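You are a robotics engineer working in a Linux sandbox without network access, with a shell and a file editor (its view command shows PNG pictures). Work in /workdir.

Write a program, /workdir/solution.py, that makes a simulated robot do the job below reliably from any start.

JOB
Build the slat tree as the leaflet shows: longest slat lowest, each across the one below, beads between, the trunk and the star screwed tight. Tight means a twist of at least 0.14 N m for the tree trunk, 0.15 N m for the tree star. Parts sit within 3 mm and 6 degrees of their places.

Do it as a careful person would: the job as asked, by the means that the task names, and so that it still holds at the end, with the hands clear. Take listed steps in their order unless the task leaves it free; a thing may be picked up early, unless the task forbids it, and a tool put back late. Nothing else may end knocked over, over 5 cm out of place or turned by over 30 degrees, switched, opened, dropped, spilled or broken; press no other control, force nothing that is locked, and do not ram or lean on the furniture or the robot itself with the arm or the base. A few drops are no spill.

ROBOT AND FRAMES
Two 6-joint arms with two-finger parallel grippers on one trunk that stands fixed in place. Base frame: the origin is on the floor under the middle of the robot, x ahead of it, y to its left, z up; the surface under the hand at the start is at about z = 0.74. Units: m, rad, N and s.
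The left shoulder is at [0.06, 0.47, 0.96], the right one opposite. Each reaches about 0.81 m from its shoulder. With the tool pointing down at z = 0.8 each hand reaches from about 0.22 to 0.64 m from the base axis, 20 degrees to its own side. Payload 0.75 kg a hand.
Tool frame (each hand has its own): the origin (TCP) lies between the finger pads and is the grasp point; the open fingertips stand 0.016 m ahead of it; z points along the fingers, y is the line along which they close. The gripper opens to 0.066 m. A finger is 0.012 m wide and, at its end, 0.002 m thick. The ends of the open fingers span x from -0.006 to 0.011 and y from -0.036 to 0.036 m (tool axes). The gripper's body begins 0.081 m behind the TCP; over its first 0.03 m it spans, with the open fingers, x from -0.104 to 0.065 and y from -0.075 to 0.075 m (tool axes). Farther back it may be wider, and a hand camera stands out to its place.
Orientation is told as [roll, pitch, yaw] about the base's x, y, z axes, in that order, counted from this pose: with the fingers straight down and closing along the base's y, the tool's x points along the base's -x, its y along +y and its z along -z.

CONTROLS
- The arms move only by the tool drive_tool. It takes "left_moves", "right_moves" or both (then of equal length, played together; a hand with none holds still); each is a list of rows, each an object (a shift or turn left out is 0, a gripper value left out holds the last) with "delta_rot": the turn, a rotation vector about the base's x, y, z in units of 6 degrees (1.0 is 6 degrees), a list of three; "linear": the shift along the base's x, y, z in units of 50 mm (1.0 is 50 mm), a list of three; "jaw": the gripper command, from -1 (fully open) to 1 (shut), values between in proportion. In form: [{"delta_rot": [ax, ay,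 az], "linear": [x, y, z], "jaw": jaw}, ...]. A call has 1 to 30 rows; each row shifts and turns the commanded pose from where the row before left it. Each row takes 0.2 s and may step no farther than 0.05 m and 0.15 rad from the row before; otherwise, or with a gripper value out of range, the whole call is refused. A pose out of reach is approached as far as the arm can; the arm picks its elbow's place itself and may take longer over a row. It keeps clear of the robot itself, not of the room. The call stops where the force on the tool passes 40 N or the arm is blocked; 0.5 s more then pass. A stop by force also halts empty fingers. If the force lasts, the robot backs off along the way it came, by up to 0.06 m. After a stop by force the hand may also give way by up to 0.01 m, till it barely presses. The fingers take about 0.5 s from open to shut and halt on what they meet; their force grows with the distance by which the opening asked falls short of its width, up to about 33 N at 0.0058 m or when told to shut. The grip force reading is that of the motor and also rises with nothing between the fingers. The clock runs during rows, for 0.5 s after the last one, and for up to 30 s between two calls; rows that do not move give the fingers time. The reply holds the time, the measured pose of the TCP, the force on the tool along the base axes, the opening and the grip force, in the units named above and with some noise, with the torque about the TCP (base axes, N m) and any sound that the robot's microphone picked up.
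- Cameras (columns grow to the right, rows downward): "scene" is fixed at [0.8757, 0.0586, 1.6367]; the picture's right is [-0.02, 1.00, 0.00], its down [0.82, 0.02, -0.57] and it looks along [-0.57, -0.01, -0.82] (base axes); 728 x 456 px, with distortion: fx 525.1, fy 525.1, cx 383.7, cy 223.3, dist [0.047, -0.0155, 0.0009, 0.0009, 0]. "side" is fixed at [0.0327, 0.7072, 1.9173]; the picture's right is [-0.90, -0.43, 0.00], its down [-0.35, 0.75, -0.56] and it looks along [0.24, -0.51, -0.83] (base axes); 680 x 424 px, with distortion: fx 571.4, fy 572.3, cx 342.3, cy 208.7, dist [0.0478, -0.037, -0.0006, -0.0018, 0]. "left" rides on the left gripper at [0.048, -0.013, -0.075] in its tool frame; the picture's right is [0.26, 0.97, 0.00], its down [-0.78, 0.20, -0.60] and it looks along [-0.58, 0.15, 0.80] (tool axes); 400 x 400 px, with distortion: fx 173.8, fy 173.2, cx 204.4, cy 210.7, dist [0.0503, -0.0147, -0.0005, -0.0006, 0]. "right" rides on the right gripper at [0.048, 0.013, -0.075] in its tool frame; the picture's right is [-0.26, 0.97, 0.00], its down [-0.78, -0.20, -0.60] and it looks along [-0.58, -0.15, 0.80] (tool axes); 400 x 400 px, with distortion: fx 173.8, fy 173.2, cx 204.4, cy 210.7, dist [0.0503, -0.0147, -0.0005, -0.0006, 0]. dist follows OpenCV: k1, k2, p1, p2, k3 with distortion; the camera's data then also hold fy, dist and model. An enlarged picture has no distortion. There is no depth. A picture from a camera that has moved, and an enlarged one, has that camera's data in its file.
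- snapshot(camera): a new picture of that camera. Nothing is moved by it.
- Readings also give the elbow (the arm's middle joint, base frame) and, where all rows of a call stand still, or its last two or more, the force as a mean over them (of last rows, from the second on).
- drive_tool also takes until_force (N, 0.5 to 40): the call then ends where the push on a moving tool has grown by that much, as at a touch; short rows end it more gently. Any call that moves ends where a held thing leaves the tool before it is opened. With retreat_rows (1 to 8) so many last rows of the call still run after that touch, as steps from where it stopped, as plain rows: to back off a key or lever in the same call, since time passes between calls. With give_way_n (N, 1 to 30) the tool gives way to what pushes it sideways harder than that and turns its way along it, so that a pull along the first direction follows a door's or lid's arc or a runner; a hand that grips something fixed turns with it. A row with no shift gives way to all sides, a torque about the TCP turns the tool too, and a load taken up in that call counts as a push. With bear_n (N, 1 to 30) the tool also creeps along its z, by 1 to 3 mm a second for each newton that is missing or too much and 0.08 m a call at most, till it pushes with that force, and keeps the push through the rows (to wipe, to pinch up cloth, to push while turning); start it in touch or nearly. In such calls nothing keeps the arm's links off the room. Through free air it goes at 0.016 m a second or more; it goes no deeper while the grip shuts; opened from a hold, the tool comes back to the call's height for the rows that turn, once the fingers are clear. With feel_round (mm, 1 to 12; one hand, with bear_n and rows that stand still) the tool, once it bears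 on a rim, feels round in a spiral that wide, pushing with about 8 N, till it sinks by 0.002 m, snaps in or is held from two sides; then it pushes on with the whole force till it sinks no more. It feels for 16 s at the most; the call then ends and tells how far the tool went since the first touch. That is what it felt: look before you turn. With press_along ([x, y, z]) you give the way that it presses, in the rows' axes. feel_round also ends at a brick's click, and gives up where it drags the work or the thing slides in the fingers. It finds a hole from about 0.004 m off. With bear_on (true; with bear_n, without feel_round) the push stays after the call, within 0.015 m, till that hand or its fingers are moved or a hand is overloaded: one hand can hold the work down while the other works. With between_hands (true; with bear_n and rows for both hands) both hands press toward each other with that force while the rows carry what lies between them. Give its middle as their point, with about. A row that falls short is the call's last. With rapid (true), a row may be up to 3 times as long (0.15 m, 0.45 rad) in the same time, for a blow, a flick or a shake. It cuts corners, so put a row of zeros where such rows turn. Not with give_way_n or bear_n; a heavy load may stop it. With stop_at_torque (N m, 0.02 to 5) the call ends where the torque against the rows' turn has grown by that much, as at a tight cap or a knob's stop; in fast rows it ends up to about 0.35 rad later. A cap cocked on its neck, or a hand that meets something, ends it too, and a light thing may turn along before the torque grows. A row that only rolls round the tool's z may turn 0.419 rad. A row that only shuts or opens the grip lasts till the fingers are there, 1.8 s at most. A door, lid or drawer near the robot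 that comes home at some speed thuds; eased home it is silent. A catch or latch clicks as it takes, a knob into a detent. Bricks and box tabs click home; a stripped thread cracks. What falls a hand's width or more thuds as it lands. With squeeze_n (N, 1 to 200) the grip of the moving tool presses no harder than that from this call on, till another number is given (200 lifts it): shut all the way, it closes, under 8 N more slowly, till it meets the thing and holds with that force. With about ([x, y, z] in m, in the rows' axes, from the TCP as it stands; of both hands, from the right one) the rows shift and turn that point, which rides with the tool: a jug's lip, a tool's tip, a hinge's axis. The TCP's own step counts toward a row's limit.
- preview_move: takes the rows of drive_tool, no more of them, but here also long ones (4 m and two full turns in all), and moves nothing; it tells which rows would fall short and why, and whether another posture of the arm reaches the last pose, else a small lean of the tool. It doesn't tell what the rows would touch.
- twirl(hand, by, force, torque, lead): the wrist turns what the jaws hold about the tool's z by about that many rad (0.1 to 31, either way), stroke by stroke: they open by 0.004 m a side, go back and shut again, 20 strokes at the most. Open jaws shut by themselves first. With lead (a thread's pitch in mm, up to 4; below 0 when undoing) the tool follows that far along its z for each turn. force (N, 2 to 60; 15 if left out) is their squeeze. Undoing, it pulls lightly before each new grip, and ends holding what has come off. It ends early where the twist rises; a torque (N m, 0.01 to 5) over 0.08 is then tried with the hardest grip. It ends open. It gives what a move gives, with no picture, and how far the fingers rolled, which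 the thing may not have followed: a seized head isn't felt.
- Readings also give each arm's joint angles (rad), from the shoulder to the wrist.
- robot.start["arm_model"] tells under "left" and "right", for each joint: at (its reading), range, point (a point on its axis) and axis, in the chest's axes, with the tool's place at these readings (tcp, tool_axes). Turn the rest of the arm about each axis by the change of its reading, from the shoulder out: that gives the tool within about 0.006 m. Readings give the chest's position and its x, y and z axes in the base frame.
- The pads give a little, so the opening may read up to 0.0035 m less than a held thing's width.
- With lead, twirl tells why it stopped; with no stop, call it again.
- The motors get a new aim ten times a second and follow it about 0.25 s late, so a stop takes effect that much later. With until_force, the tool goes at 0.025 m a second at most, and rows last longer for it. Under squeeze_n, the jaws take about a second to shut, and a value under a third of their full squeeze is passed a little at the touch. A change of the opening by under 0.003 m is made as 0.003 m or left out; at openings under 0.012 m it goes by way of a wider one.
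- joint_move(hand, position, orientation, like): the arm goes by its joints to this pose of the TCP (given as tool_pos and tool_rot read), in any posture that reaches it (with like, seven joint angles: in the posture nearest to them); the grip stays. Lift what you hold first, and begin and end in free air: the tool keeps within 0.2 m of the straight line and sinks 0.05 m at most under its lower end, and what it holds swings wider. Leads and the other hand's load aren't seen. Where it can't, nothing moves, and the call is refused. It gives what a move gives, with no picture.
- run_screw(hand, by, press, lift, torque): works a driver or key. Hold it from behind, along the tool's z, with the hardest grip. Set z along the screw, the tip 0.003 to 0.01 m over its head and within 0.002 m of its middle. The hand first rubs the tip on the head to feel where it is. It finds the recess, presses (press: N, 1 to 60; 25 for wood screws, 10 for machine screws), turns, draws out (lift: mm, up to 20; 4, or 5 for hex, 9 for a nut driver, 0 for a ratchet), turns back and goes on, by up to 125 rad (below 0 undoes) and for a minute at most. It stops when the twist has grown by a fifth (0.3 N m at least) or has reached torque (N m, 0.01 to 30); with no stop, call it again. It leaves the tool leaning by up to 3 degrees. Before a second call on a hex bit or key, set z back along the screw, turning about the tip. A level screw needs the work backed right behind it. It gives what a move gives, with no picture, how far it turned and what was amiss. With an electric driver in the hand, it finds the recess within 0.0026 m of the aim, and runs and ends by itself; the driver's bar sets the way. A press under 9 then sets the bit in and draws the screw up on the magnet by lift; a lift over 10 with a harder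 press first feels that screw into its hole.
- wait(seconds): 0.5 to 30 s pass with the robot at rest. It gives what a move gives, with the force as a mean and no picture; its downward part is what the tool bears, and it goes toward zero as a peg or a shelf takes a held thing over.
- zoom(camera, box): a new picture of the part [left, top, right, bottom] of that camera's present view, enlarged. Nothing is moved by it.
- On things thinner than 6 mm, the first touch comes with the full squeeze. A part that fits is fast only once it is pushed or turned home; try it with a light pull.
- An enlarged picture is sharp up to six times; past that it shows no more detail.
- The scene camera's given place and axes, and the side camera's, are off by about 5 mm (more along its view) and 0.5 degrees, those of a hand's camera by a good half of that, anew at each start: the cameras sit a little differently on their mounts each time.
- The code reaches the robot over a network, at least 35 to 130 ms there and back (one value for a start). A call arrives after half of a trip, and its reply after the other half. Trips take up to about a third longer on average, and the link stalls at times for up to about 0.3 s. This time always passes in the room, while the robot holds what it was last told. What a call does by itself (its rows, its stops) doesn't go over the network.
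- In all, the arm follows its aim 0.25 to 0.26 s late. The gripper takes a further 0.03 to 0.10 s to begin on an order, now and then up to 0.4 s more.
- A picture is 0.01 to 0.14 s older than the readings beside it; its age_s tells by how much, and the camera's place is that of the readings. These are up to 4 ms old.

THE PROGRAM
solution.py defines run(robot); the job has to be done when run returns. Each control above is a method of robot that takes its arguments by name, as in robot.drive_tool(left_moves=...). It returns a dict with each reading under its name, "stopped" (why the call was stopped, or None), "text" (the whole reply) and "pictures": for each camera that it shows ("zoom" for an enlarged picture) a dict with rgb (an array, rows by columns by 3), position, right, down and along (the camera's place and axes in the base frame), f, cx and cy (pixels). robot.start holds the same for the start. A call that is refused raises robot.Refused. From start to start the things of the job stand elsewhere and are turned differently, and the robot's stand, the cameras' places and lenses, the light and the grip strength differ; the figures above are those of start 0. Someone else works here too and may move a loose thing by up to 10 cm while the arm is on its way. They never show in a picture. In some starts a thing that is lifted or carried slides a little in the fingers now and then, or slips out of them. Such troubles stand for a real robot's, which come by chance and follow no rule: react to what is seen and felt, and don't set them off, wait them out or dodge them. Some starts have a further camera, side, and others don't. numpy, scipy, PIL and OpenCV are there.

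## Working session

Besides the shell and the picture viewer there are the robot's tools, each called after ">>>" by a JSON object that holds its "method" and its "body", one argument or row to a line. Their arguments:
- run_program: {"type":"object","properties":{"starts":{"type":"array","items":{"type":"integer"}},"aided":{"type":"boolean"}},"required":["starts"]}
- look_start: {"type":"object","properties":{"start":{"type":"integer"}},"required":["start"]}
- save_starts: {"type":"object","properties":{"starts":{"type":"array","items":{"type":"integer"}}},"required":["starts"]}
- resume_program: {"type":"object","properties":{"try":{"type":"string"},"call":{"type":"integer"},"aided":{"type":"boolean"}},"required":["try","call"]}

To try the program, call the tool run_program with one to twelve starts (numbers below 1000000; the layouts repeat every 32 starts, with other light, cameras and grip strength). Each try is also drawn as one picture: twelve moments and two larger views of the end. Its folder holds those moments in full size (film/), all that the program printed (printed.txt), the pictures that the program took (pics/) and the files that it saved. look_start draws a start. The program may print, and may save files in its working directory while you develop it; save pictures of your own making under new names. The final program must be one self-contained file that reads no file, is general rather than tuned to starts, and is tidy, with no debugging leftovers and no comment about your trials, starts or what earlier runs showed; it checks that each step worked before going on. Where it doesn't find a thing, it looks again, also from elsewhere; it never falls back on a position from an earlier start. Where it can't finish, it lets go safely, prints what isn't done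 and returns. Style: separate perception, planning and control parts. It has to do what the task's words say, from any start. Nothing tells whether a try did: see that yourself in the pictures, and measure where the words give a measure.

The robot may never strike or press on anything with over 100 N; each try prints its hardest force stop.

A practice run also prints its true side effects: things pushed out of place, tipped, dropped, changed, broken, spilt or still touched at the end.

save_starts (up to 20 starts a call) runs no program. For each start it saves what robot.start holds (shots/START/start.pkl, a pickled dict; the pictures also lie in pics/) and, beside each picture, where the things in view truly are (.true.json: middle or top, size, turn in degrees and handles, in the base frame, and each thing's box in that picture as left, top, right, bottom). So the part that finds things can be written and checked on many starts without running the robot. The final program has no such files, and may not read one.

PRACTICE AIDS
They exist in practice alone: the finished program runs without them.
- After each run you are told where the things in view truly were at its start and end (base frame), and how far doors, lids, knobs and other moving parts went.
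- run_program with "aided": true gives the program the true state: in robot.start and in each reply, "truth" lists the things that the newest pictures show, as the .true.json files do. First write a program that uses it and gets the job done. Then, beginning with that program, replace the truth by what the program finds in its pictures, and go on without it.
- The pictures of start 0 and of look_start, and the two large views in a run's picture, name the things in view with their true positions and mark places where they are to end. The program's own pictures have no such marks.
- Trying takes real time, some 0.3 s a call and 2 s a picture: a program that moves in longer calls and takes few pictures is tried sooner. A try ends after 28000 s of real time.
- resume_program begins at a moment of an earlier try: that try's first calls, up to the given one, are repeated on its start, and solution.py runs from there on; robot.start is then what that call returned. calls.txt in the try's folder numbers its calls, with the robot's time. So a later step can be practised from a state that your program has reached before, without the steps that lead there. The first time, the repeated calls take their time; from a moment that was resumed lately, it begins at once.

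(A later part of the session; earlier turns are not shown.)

View /workdir/dev/m0.png

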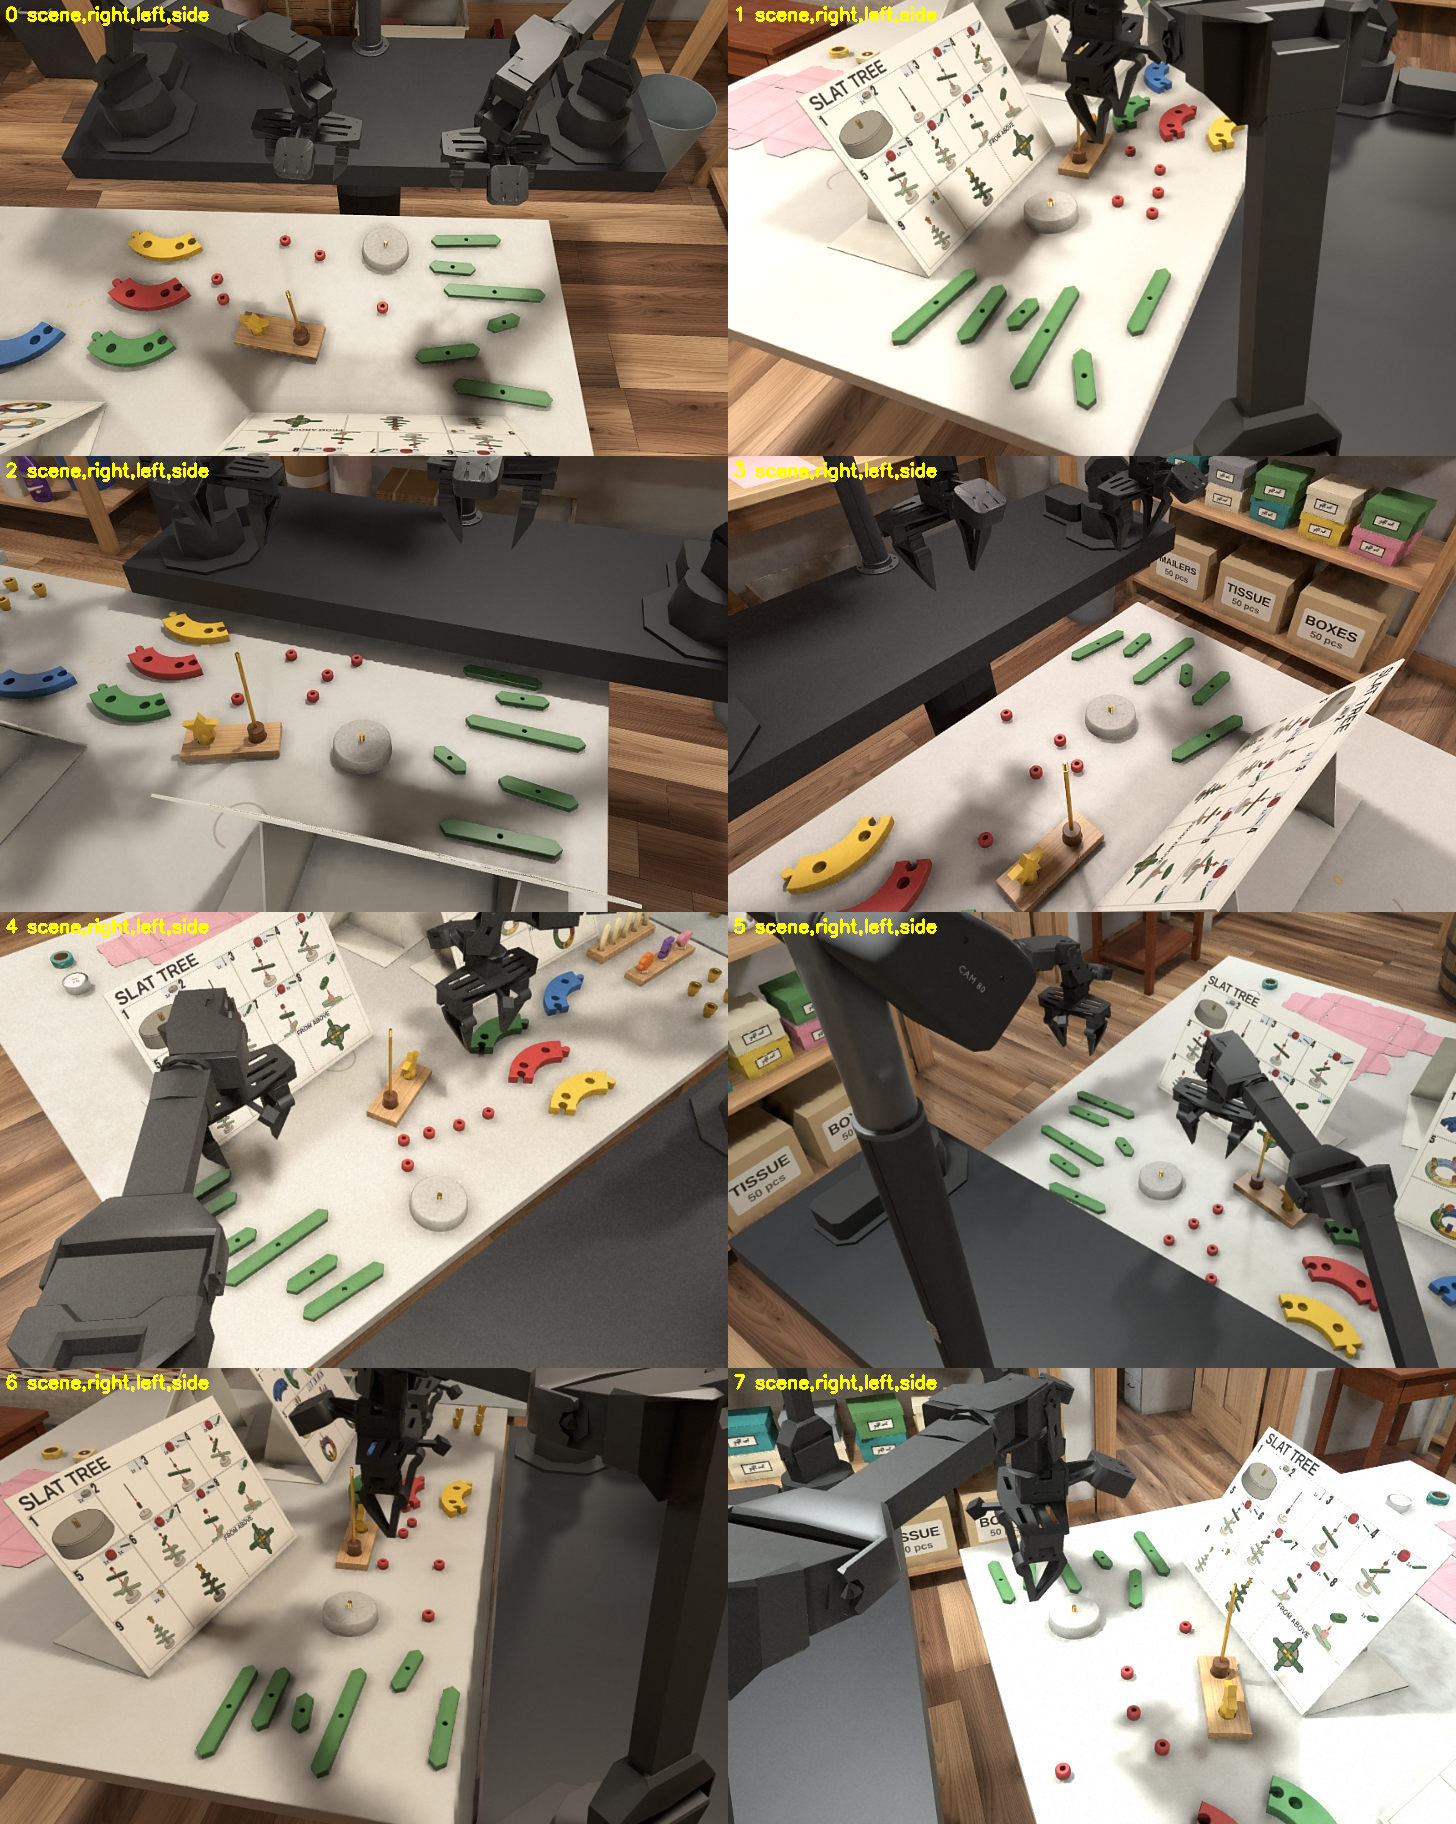

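View /workdir/dev/m1.png

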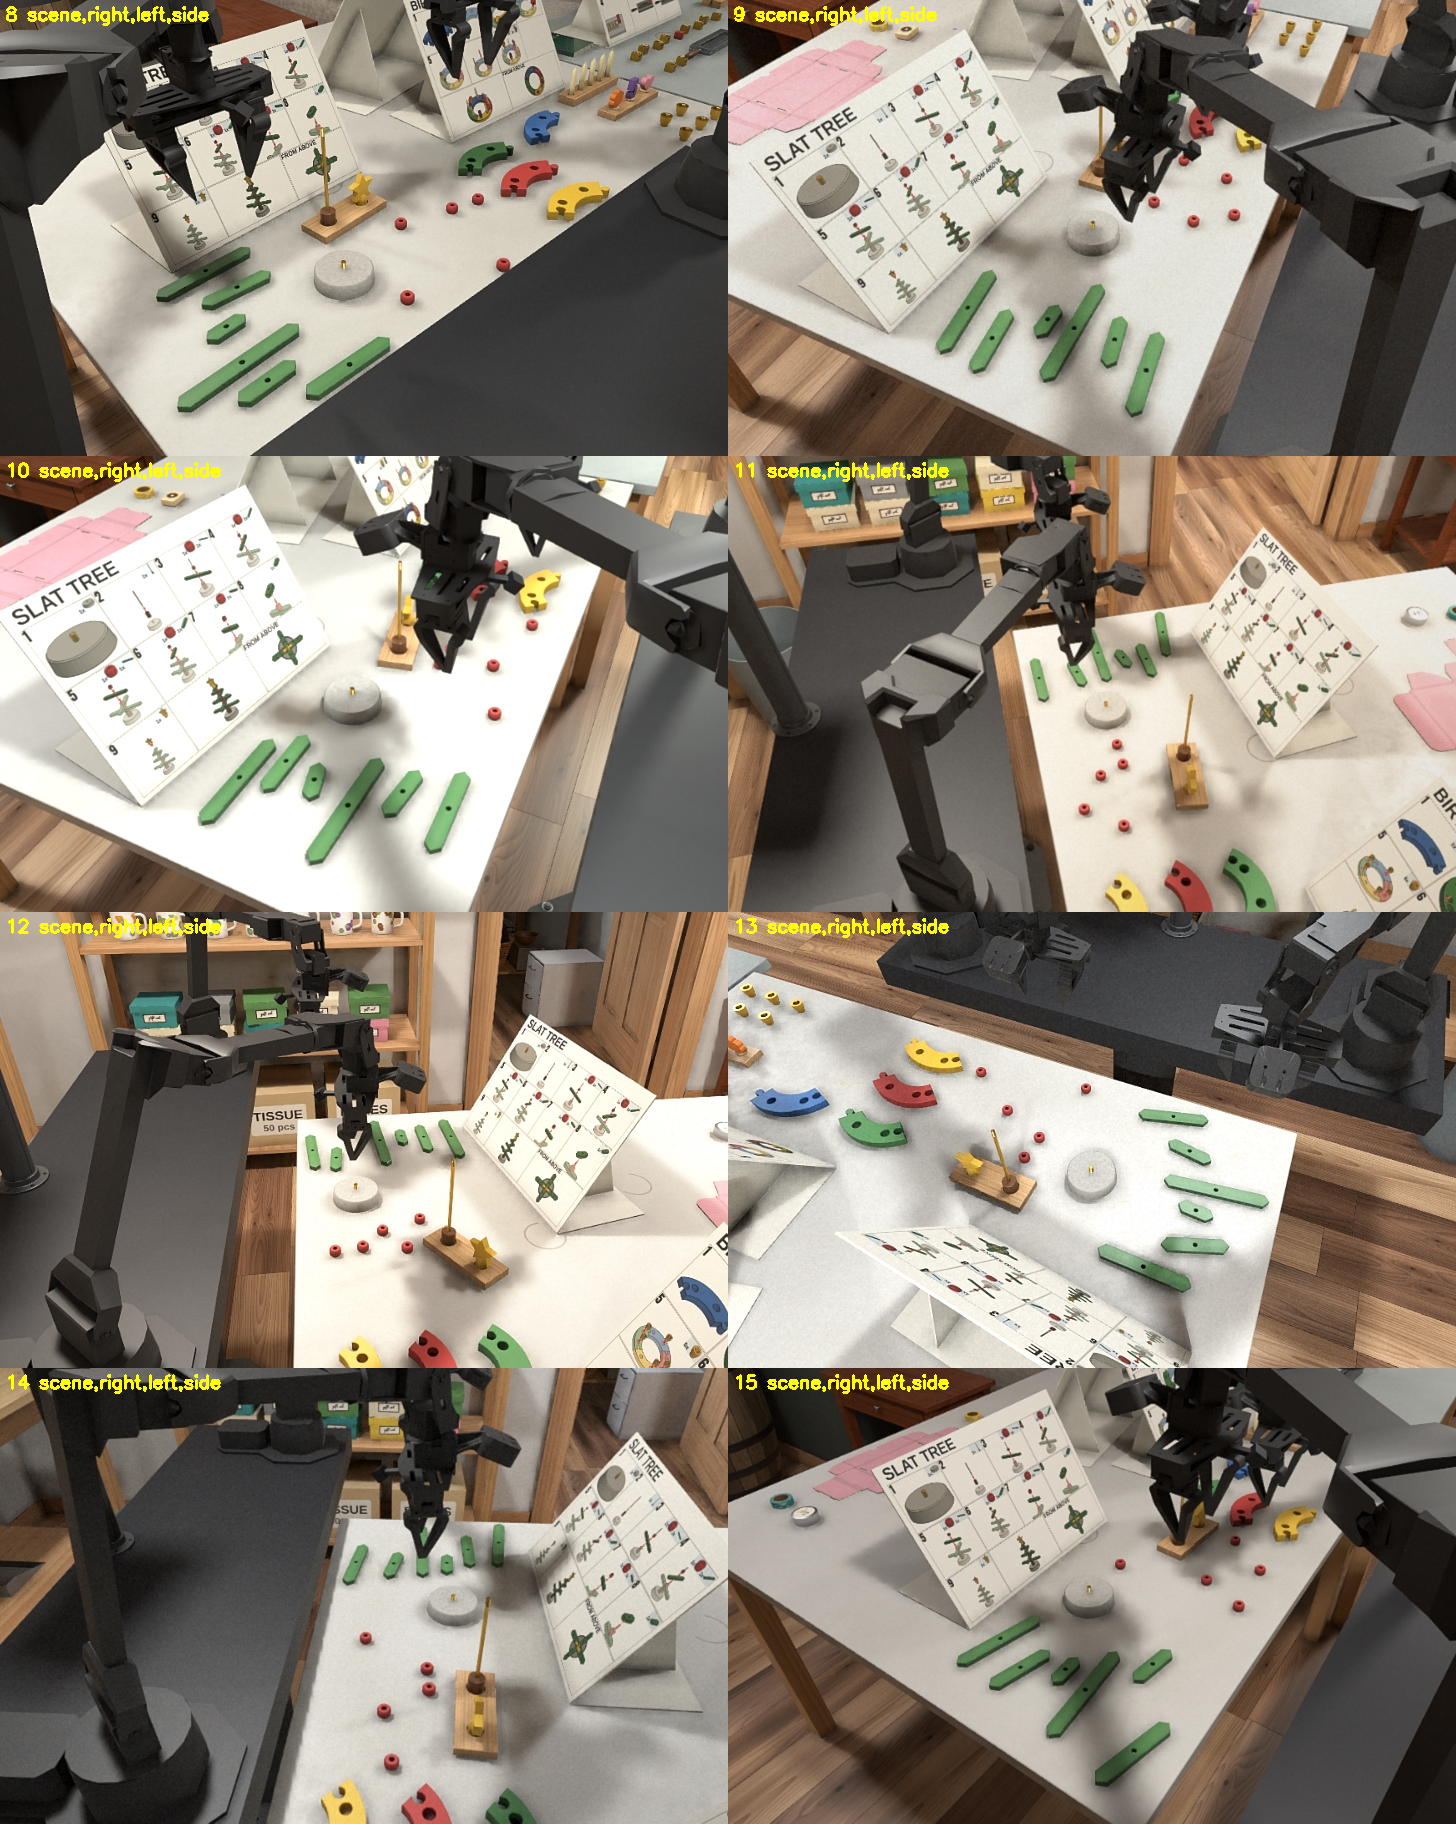

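View /workdir/dev/m2.png

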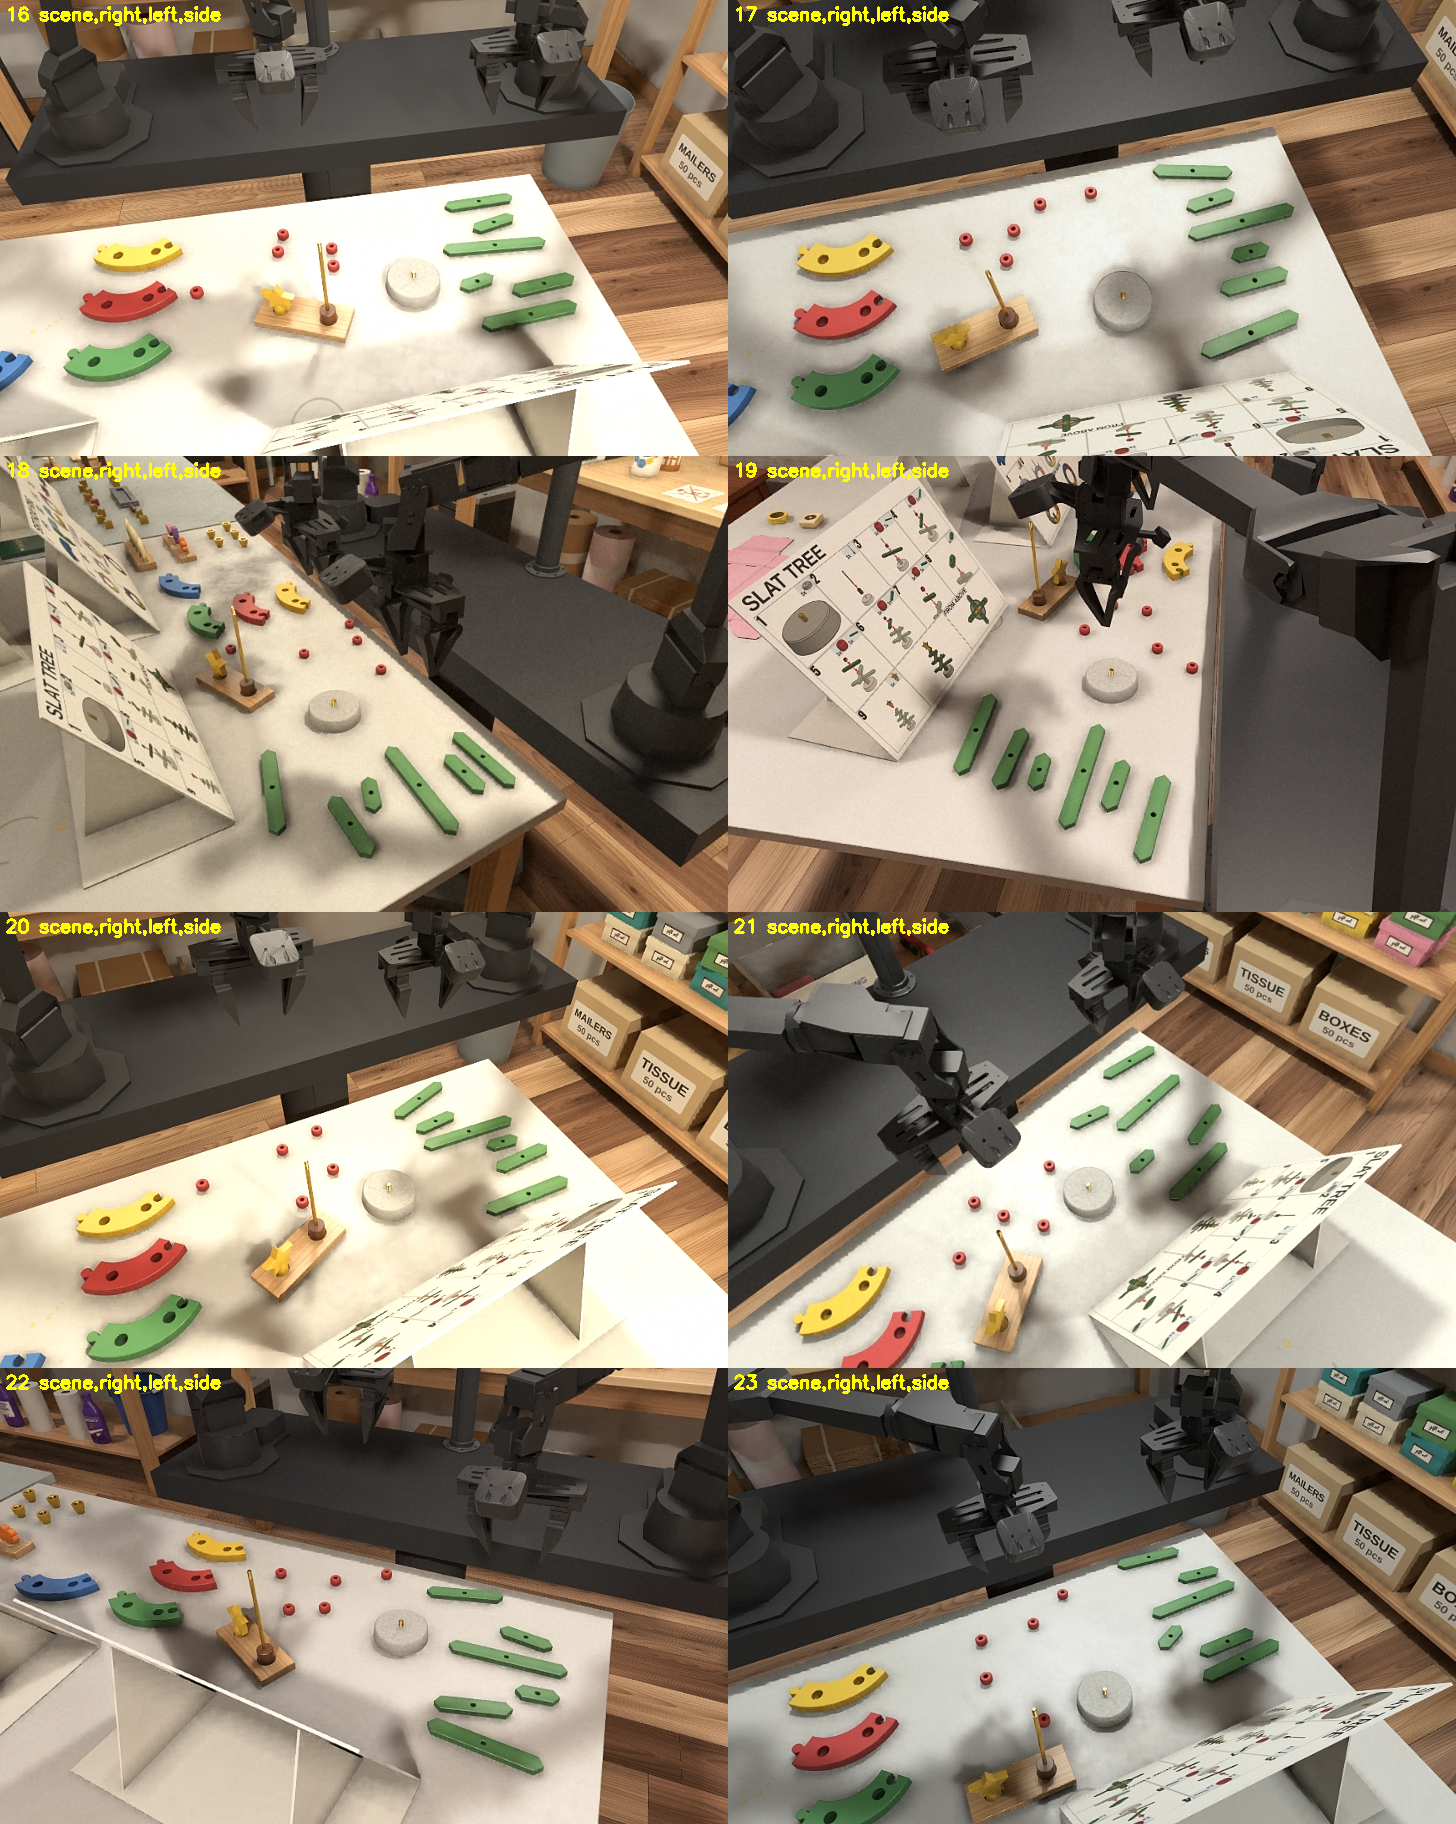

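View /workdir/dev/m3.png

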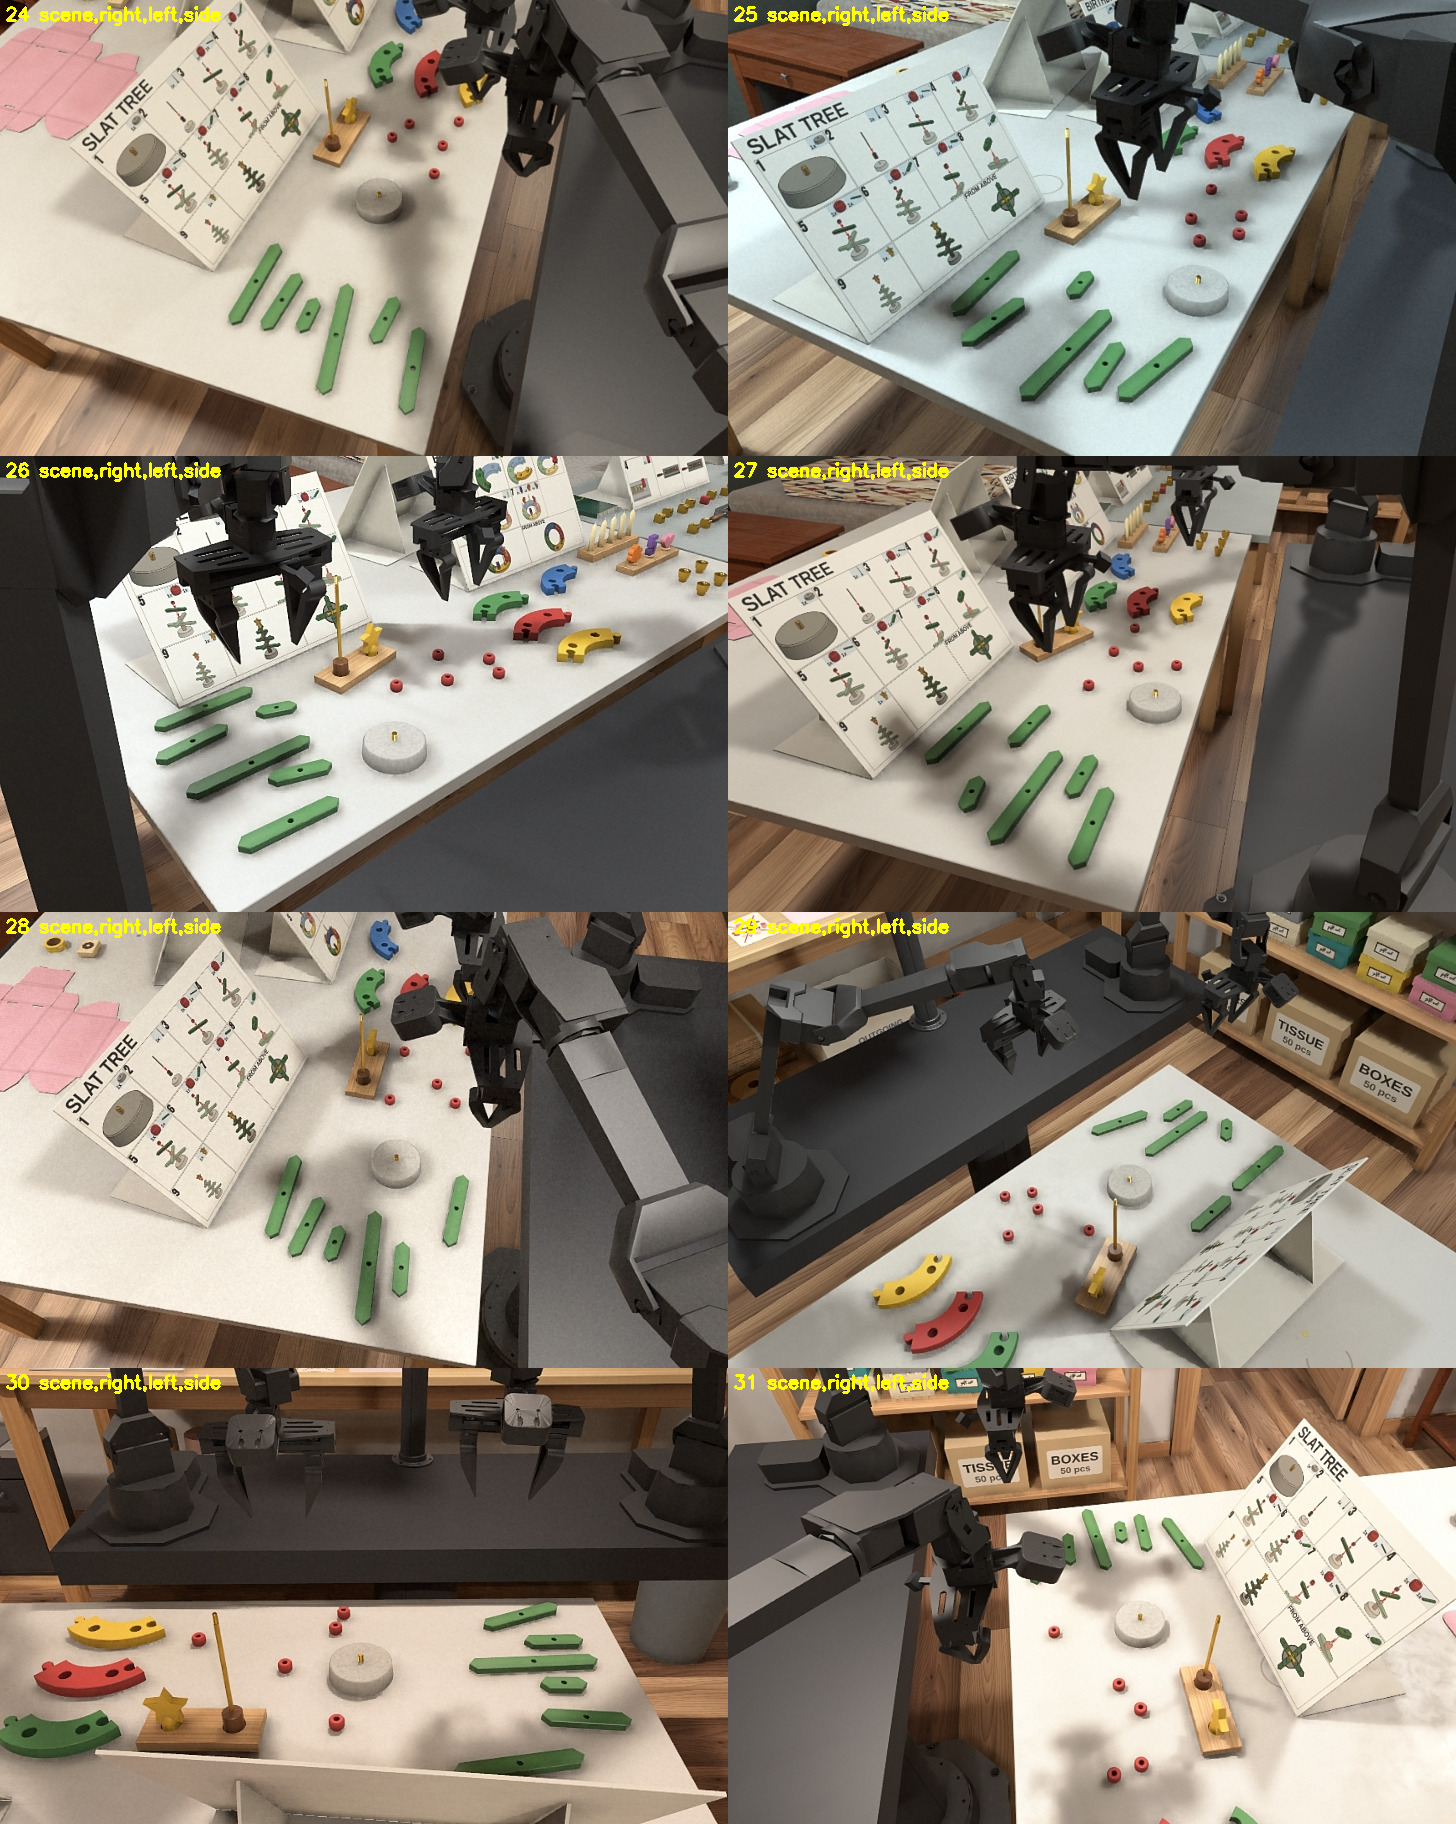

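```bash
cd /workdir; cat > solution.py <<'E'
import numpy as np
from PIL import Image
def run(robot):
    print([a for a in dir(robot) if not a.startswith('_')])
    print(robot.start.get('truth'))
    def z(name,cam,box):
        r=robot.zoom(camera=cam,box=box)
        p=r['pictures']['zoom']
        print(name,{a:(b if a!='rgb' else b.shape) for a,b in p.items()}, r.get('clock'), list(r.keys()))
        print(r['text'])
        Image.fromarray(p['rgb']).save(name+'.png')
    z('leaf','scene',[0,70,350,350])
    z('leaf1','scene',[30,110,190,230])
    z('leaf2','scene',[130,80,290,200])
    z('leaf3','scene',[180,150,340,280])
    z('leaf4','scene',[70,190,230,320])
    z('holder','scene',[300,120,420,250])
    z('base','scene',[420,200,540,320])
    z('slat','scene',[280,290,480,410])
    z('hand','left',[150,150,250,250])
E
```

```text
(no output)
```

>>> {"method": "run_program", "body": {
  "starts": [25],
  "aided": true
}}

```text
start 25: the program ran to its end; ended at 2 s after 9 calls; force stops 0; side effects: none; picture: runs/003_start25/film.png
truly, at the start (base frame, m): cast stone base middle [0.357, 0.017, 0.758], turned 178.0 degrees; tree slat middle [0.46, 0.211, 0.745], turned -95.0 degrees; barrel bead middle [0.351, -0.159, 0.747], turned 111.0 degrees; tree slat middle [0.646, 0.143, 0.745], turned -87.0 degrees; barrel bead middle [0.402, -0.108, 0.747], turned 167.0 degrees; tree slat middle [0.346, 0.182, 0.745], turned -106.0 degrees; barrel bead middle [0.365, -0.215, 0.747], turned -177.0 degrees; tree slat middle [0.582, 0.21, 0.745], turned -101.0 degrees; barrel bead middle [0.439, -0.164, 0.747], turned -153.0 degrees; tree slat middle [0.406, 0.211, 0.745], turned -89.0 degrees; barrel bead middle [0.444, -0.277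, 0.747], turned -179.0 degrees; tree slat middle [0.518, 0.084, 0.745], turned -87.0 degrees; tree trunk middle [0.61, -0.041, 0.838], turned 176.0 degrees; tree star middle [0.605, -0.121, 0.781], turned -94.0 degrees
truly, at the end (base frame, m): cast stone base middle [0.357, 0.017, 0.758], turned 178.0 degrees; tree slat middle [0.46, 0.211, 0.745], turned -95.0 degrees; barrel bead middle [0.351, -0.159, 0.747], turned 111.0 degrees; tree slat middle [0.646, 0.143, 0.745], turned -87.0 degrees; barrel bead middle [0.402, -0.108, 0.747], turned 167.0 degrees; tree slat middle [0.346, 0.182, 0.745], turned -106.0 degrees; barrel bead middle [0.365, -0.215, 0.747], turned -177.0 degrees; tree slat middle [0.582, 0.21, 0.745], turned -101.0 degrees; barrel bead middle [0.439, -0.164, 0.747], turned -153.0 degrees; tree slat middle [0.406, 0.211, 0.745], turned -89.0 degrees; barrel bead middle [0.444, -0.277, 0.747], turned -179.0 degrees; tree slat middle [0.518, 0.084, 0.745], turned -87.0 degrees; tree trunk middle [0.61, -0.041, 0.838], turned 176.0 degrees; tree star middle [0.605, -0.121, 0.781], turned -94.0 degrees
and cy of its own', 'truth', 'pictures']
3.79 times; it has an f, cx and cy of its own
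leaf3 {'position': array([0.1326, 0.7088, 1.3463]), 'right': array([-0.8815, -0.4722,  0.    ]), 'down': array([-0.2598,  0.4849, -0.8351]), 'along': array([ 0.3944, -0.7361, -0.5501]), 'f': 2177.9, 'cx': 794.1, 'cy': 255.7, 'age_s': 0.08, 'rgb': (453, 728, 3)} None ['stopped', 'text', '3.49 times; it has an f, cx and cy of its own', 'truth', 'pictures']
3.49 times; it has an f, cx and cy of its own
leaf4 {'position': array([0.1326, 0.7088, 1.3463]), 'right': array([-0.8815, -0.4722,  0.    ]), 'down': array([-0.2598,  0.4849, -0.8351]), 'along': array([ 0.3944, -0.7361, -0.5501]), 'f': 2183.4, 'cx': 1175.4, 'cy': 116.3, 'age_s': 0.09, 'rgb': (453, 728, 3)} None ['stopped', 'text', '3.50 times; it has an f, cx and cy of its own', 'truth', 'pictures']
3.50 times; it has an f, cx and cy of its own
holder {'position': array([0.1326, 0.7088, 1.3463]), 'right': array([-0.8815, -0.4722,  0.    ]), 'down': array([-0.2598,  0.4849, -0.8351]), 'along': array([ 0.3944, -0.7361, -0.5501]), 'f': 2177.9, 'cx': 446.6, 'cy': 360.1, 'age_s': 0.1, 'rgb': (453, 728, 3)} None ['stopped', 'text', '3.49 times; it has an f, cx and cy of its own', 'truth', 'pictures']
3.49 times; it has an f, cx and cy of its own
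base {'position': array([0.1326, 0.7088, 1.3463]), 'right': array([-0.8815, -0.4722,  0.    ]), 'down': array([-0.2598,  0.4849, -0.8351]), 'along': array([ 0.3944, -0.7361, -0.5501]), 'f': 2362.3, 'cx': 0.7, 'cy': 88.0, 'age_s': 0.086, 'rgb': (453, 728, 3)} None ['stopped', 'text', '3.78 times; it has an f, cx and cy of its own', 'truth', 'pictures']
3.78 times; it has an f, cx and cy of its own
slat {'position': array([0.1326, 0.7088, 1.3463]), 'right': array([-0.8815, -0.4722,  0.    ]), 'down': array([-0.2598,  0.4849, -0.8351]), 'along': array([ 0.3944, -0.7361, -0.5501]), 'f': 2275.8, 'cx': 377.5, 'cy': -233.4, 'age_s': 0.092, 'rgb': (453, 728, 3)} None ['stopped', 'text', '3.65 times; it has an f, cx and cy of its own', 'truth', 'pictures']
3.65 times; it has an f, cx and cy of its own
hand {'position': array([0.3128, 0.1966, 1.1192]), 'right': array([-0.2538,  0.9672,  0.0119]), 'down': array([0.7824, 0.198 , 0.5905]), 'along': array([ 0.5688,  0.1591, -0.8069]), 'f': 696.5, 'cx': 217.1, 'cy': 242.3, 'age_s': 0.082, 'rgb': (400, 400, 3)} None ['stopped', 'text', '4.01 times; it has an f, cx and cy of its own', 'truth', 'pictures']
4.01 times; it has an f, cx and cy of its own
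```

```bash
cd /workdir; ls -R runs/003_start25 | head -60; head -c 1500 runs/003_start25/printed.txt; cat runs/003_start25/calls.txt; python3 -c "
from PIL import Image
import numpy as np
d='runs/003_start25/'
ims=[np.array(Image.open(d+n+'.png')) for n in ['leaf1','leaf2','leaf4','leaf3','holder','base']]
Image.fromarray(np.vstack([np.hstack(ims[i:i+2]) for i in range(0,6,2)])).save('dev/a.png')
"
```

```text
runs/003_start25:
base.png
calls.txt
film
film.png
hand.png
holder.png
leaf.png
leaf1.png
leaf2.png
leaf3.png
leaf4.png
pics
printed.txt
slat.png
solution.py

runs/003_start25/film:
00_0s.png
01_0s.png
02_0s.png
03_0s.png
04_0s.png
05_0s.png
06_2s.png
07_2s.png
08_2s.png
09_2s.png
10_2s.png
11_2s.png

runs/003_start25/pics:
000_left.json
000_left.png
000_right.json
000_right.png
000_scene.json
000_scene.png
000_side.json
000_side.png
001_zoom.json
001_zoom.png
002_zoom.json
002_zoom.png
003_zoom.json
003_zoom.png
004_zoom.json
004_zoom.png
005_zoom.json
005_zoom.png
006_zoom.json
006_zoom.png
007_zoom.json
007_zoom.png
008_zoom.json
008_zoom.png
009_zoom.json
009_zoom.png
['Refused', 'start']
[{'name': 'cast stone base', 'centre': [0.357, 0.017, 0.758], 'size': [0.094, 0.094, 0.037], 'yaw': 178.0, 'tilt': 0, 'foot_top_z': [0.74, 0.777]}, {'name': 'tree slat', 'centre': [0.46, 0.211, 0.745], 'size': [0.19, 0.024, 0.011], 'yaw': -95.0, 'tilt': 0, 'foot_top_z': [0.74, 0.751]}, {'name': 'barrel bead', 'centre': [0.351, -0.159, 0.747], 'size': [0.021, 0.021, 0.015], 'yaw': 111.0, 'tilt': 0, 'foot_top_z': [0.74, 0.755]}, {'name': 'tree slat', 'centre': [0.646, 0.143, 0.745], 'size': [0.165, 0.024, 0.011], 'yaw': -87.0, 'tilt': 0, 'foot_top_z': [0.74, 0.751]}, {'name': 'barrel bead', 'centre': [0.402, -0.108, 0.747], 'size': [0.021, 0.021, 0.015], 'yaw': 167.0, 'tilt':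 0, 'foot_top_z': [0.74, 0.755]}, {'name': 'tree slat', 'centre': [0.346, 0.182, 0.745], 'size': [0.14, 0.024, 0.011], 'yaw': -106.0, 'tilt': 0, 'foot_top_z': [0.74, 0.751]}, {'name': 'barrel bead', 'centre': [0.365, -0.215, 0.747], 'size': [0.021, 0.021, 0.015], 'yaw': -177.0, 'tilt': 0, 'foot_top_z': [0.74, 0.755]}, {'name': 'tree slat', 'centre': [0.582, 0.21, 0.745], 'size': [0.115, 0.024, 0.011], 'yaw': -101.0, 'tilt': 0, 'foot_top_z': [0.74, 0.751]}, {'name': 'barrel bead', 'centre': [0.439, -0.164, 0.747], 'size': [0.021, 0.021, 0.015], 'yaw': -153.0, 'tilt': 0, 'foot_top_z': [0.74, 0.755]}, {'name': 'tree slat', 'centre': [0.406, 0.211, 0.745], 'size': [0.09, 0.024, 0.011], 'yaw': -89.0, 'tilt': 0, 'foot_top_z': [0.74, 0.751]}, {'name': 'barrel bead', 'centre': [0.444, -0.277, 01 0.0 s zoom
2 0.2 s zoom
3 0.5 s zoom
4 0.7 s zoom
5 0.9 s zoom
6 1.1 s zoom
7 1.3 s zoom
8 1.6 s zoom
9 1.8 s zoom
```

View /workdir/dev/a.png

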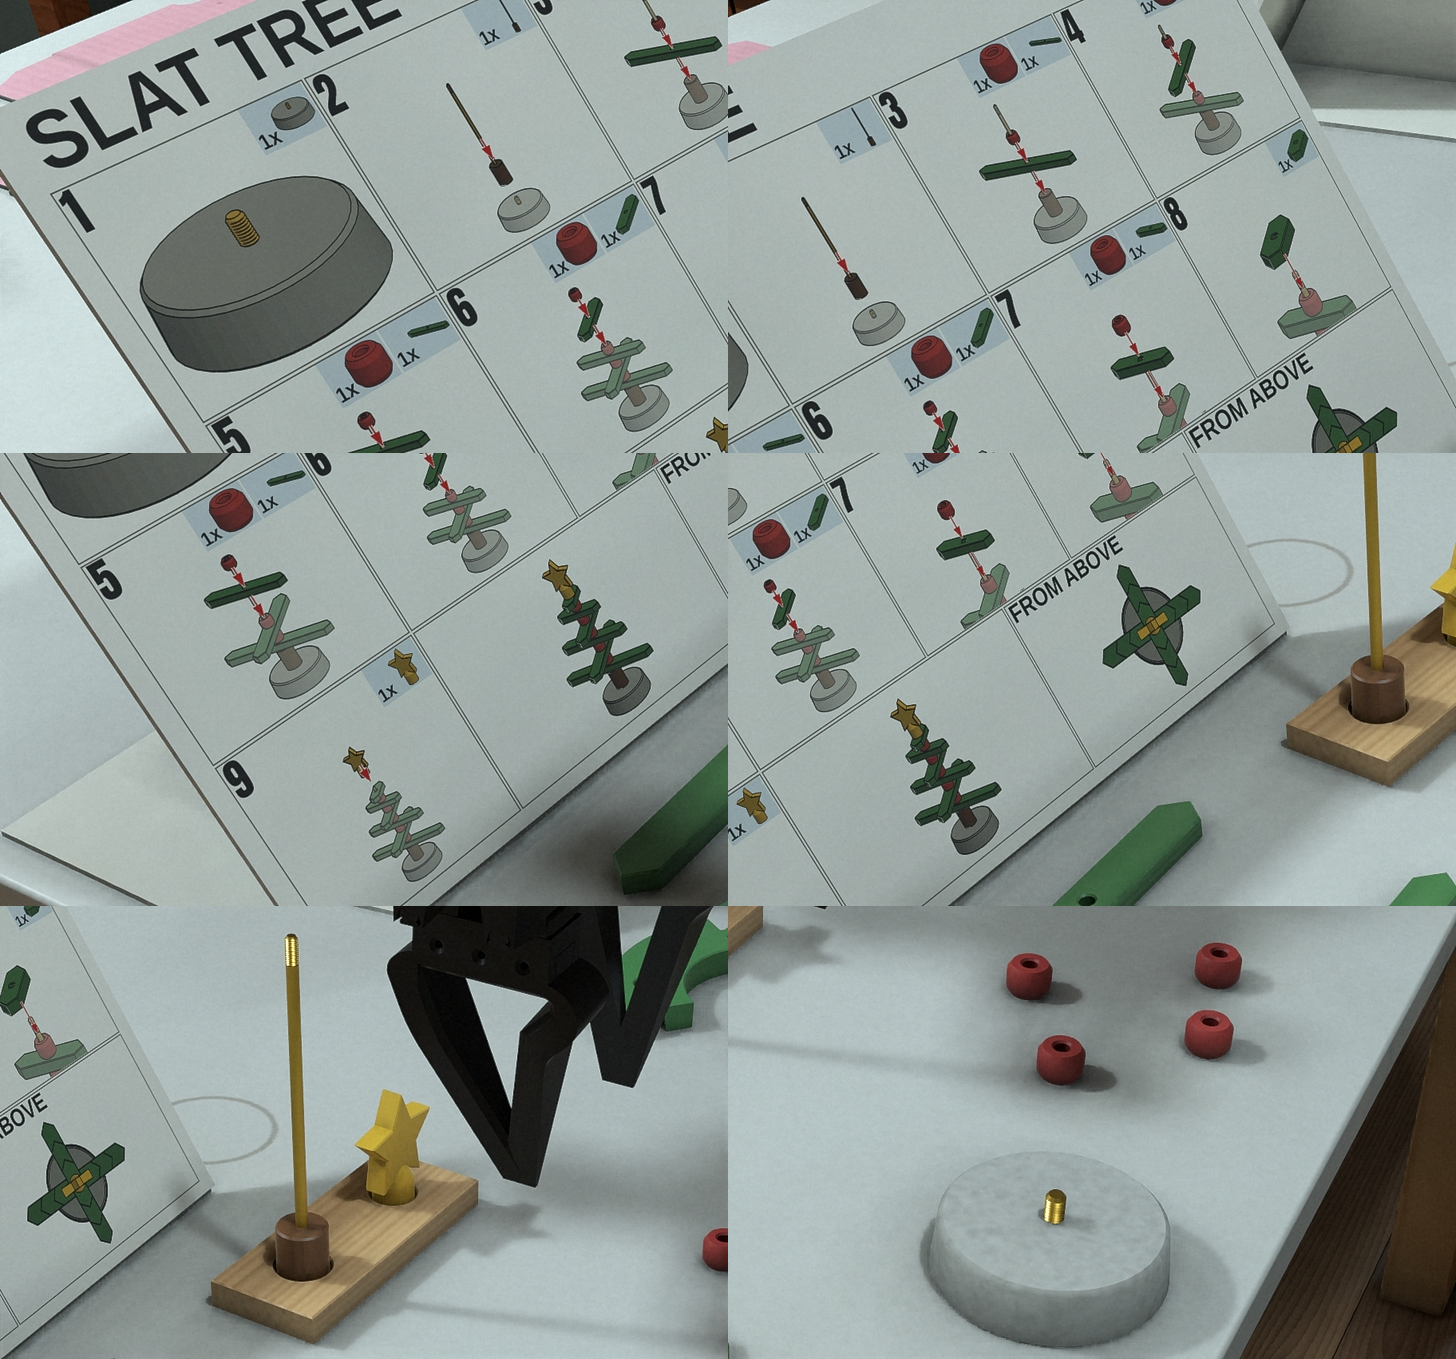

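View /workdir/runs/003_start25/film.png

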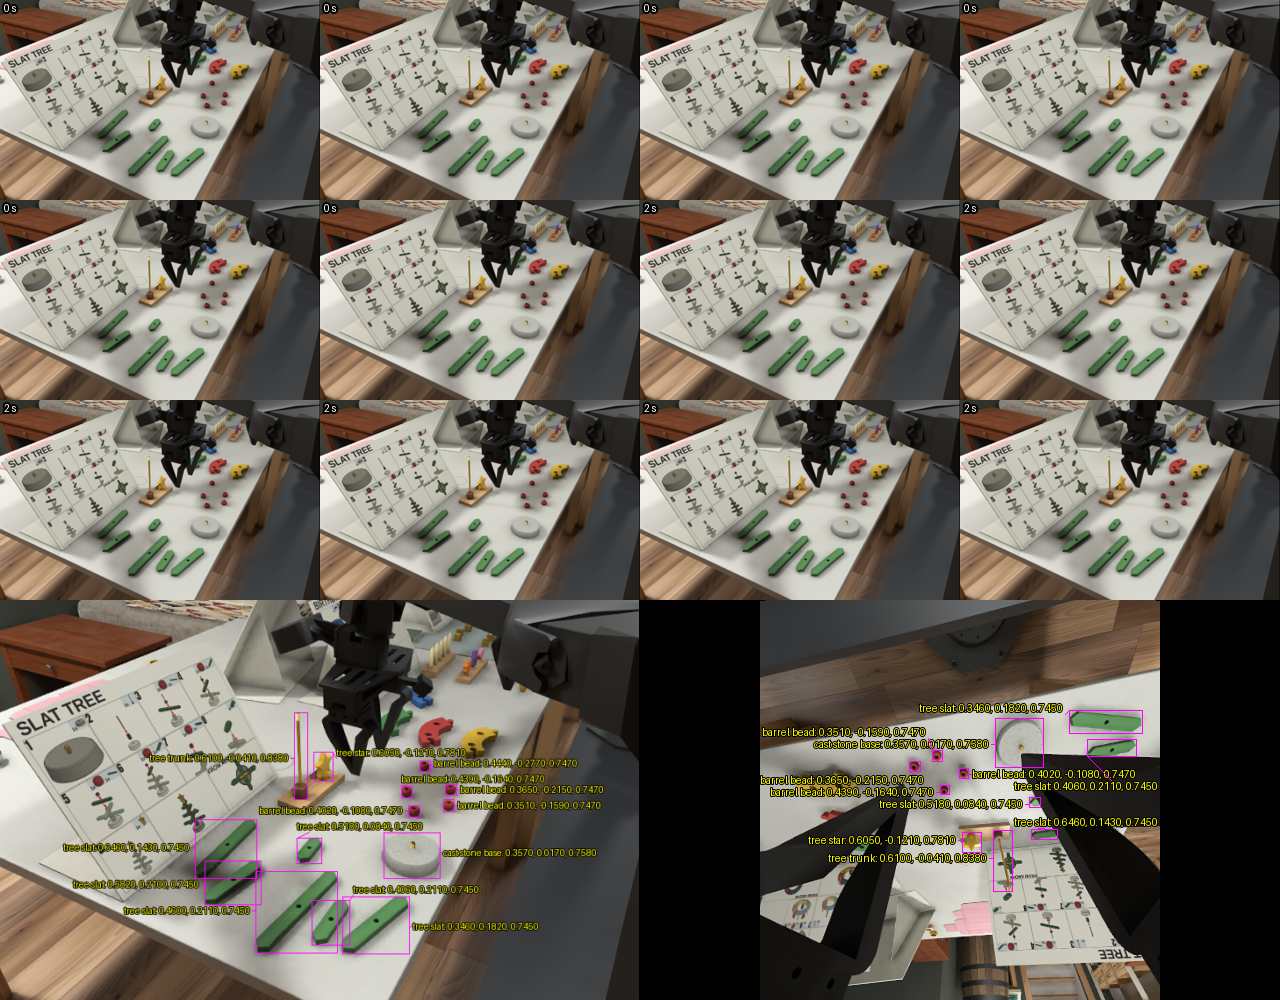

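```bash
cd /workdir; cat > solution.py <<'E'
import numpy as np, time
from PIL import Image
def run(robot):
    def show(tag,r,h='left'):
        print(tag,r.get('clock'),r.get(h+'_tool_pos'),r.get(h+'_tool_rot'),r.get(h+'_joint angles'),r.get(h+'_contact_force'),r.get(h+'_ft_torque'),r.get(h+'_finger_gap'),r['stopped'],list(r.get('pictures',{})))
    def row(d=(0,0,0),w=(0,0,0),jaw=None):
        o={'linear':[x/0.05 for x in d],'delta_rot':[x/np.radians(6) for x in w]}
        if jaw is not None:o['jaw']=jaw
        return o
    show('start',robot.start)
    t=time.time()
    r=robot.drive_tool(left_moves=[row()]);print(r['text']);print(list(r.keys()));show('zero',r)
    print('real',time.time()-t)
    for i in range(3):
        r=robot.drive_tool(left_moves=[row()]);show('zero',r)
    r=robot.drive_tool(left_moves=[row((0.02,-0.02,-0.02))]*3);show('move',r)
    r=robot.wait(seconds=1);show('wait',r)
    r=robot.drive_tool(left_moves=[row()]);show('zero',r)
    for d in [(0.001,0,0)]*6+[(-0.001,0,0)]*8+[(0,0,0.001)]*6+[(0,0,-0.001)]*6:
        r=robot.drive_tool(left_moves=[row(d)]);show(str(d),r)
    print('real',time.time()-t)
    r=robot.preview_move(left_moves=[row((0.5,0,0))]);print(r)
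    r=robot.snapshot(camera='left');print(r['text'],list(r))
E
```

```text
(no output)
```

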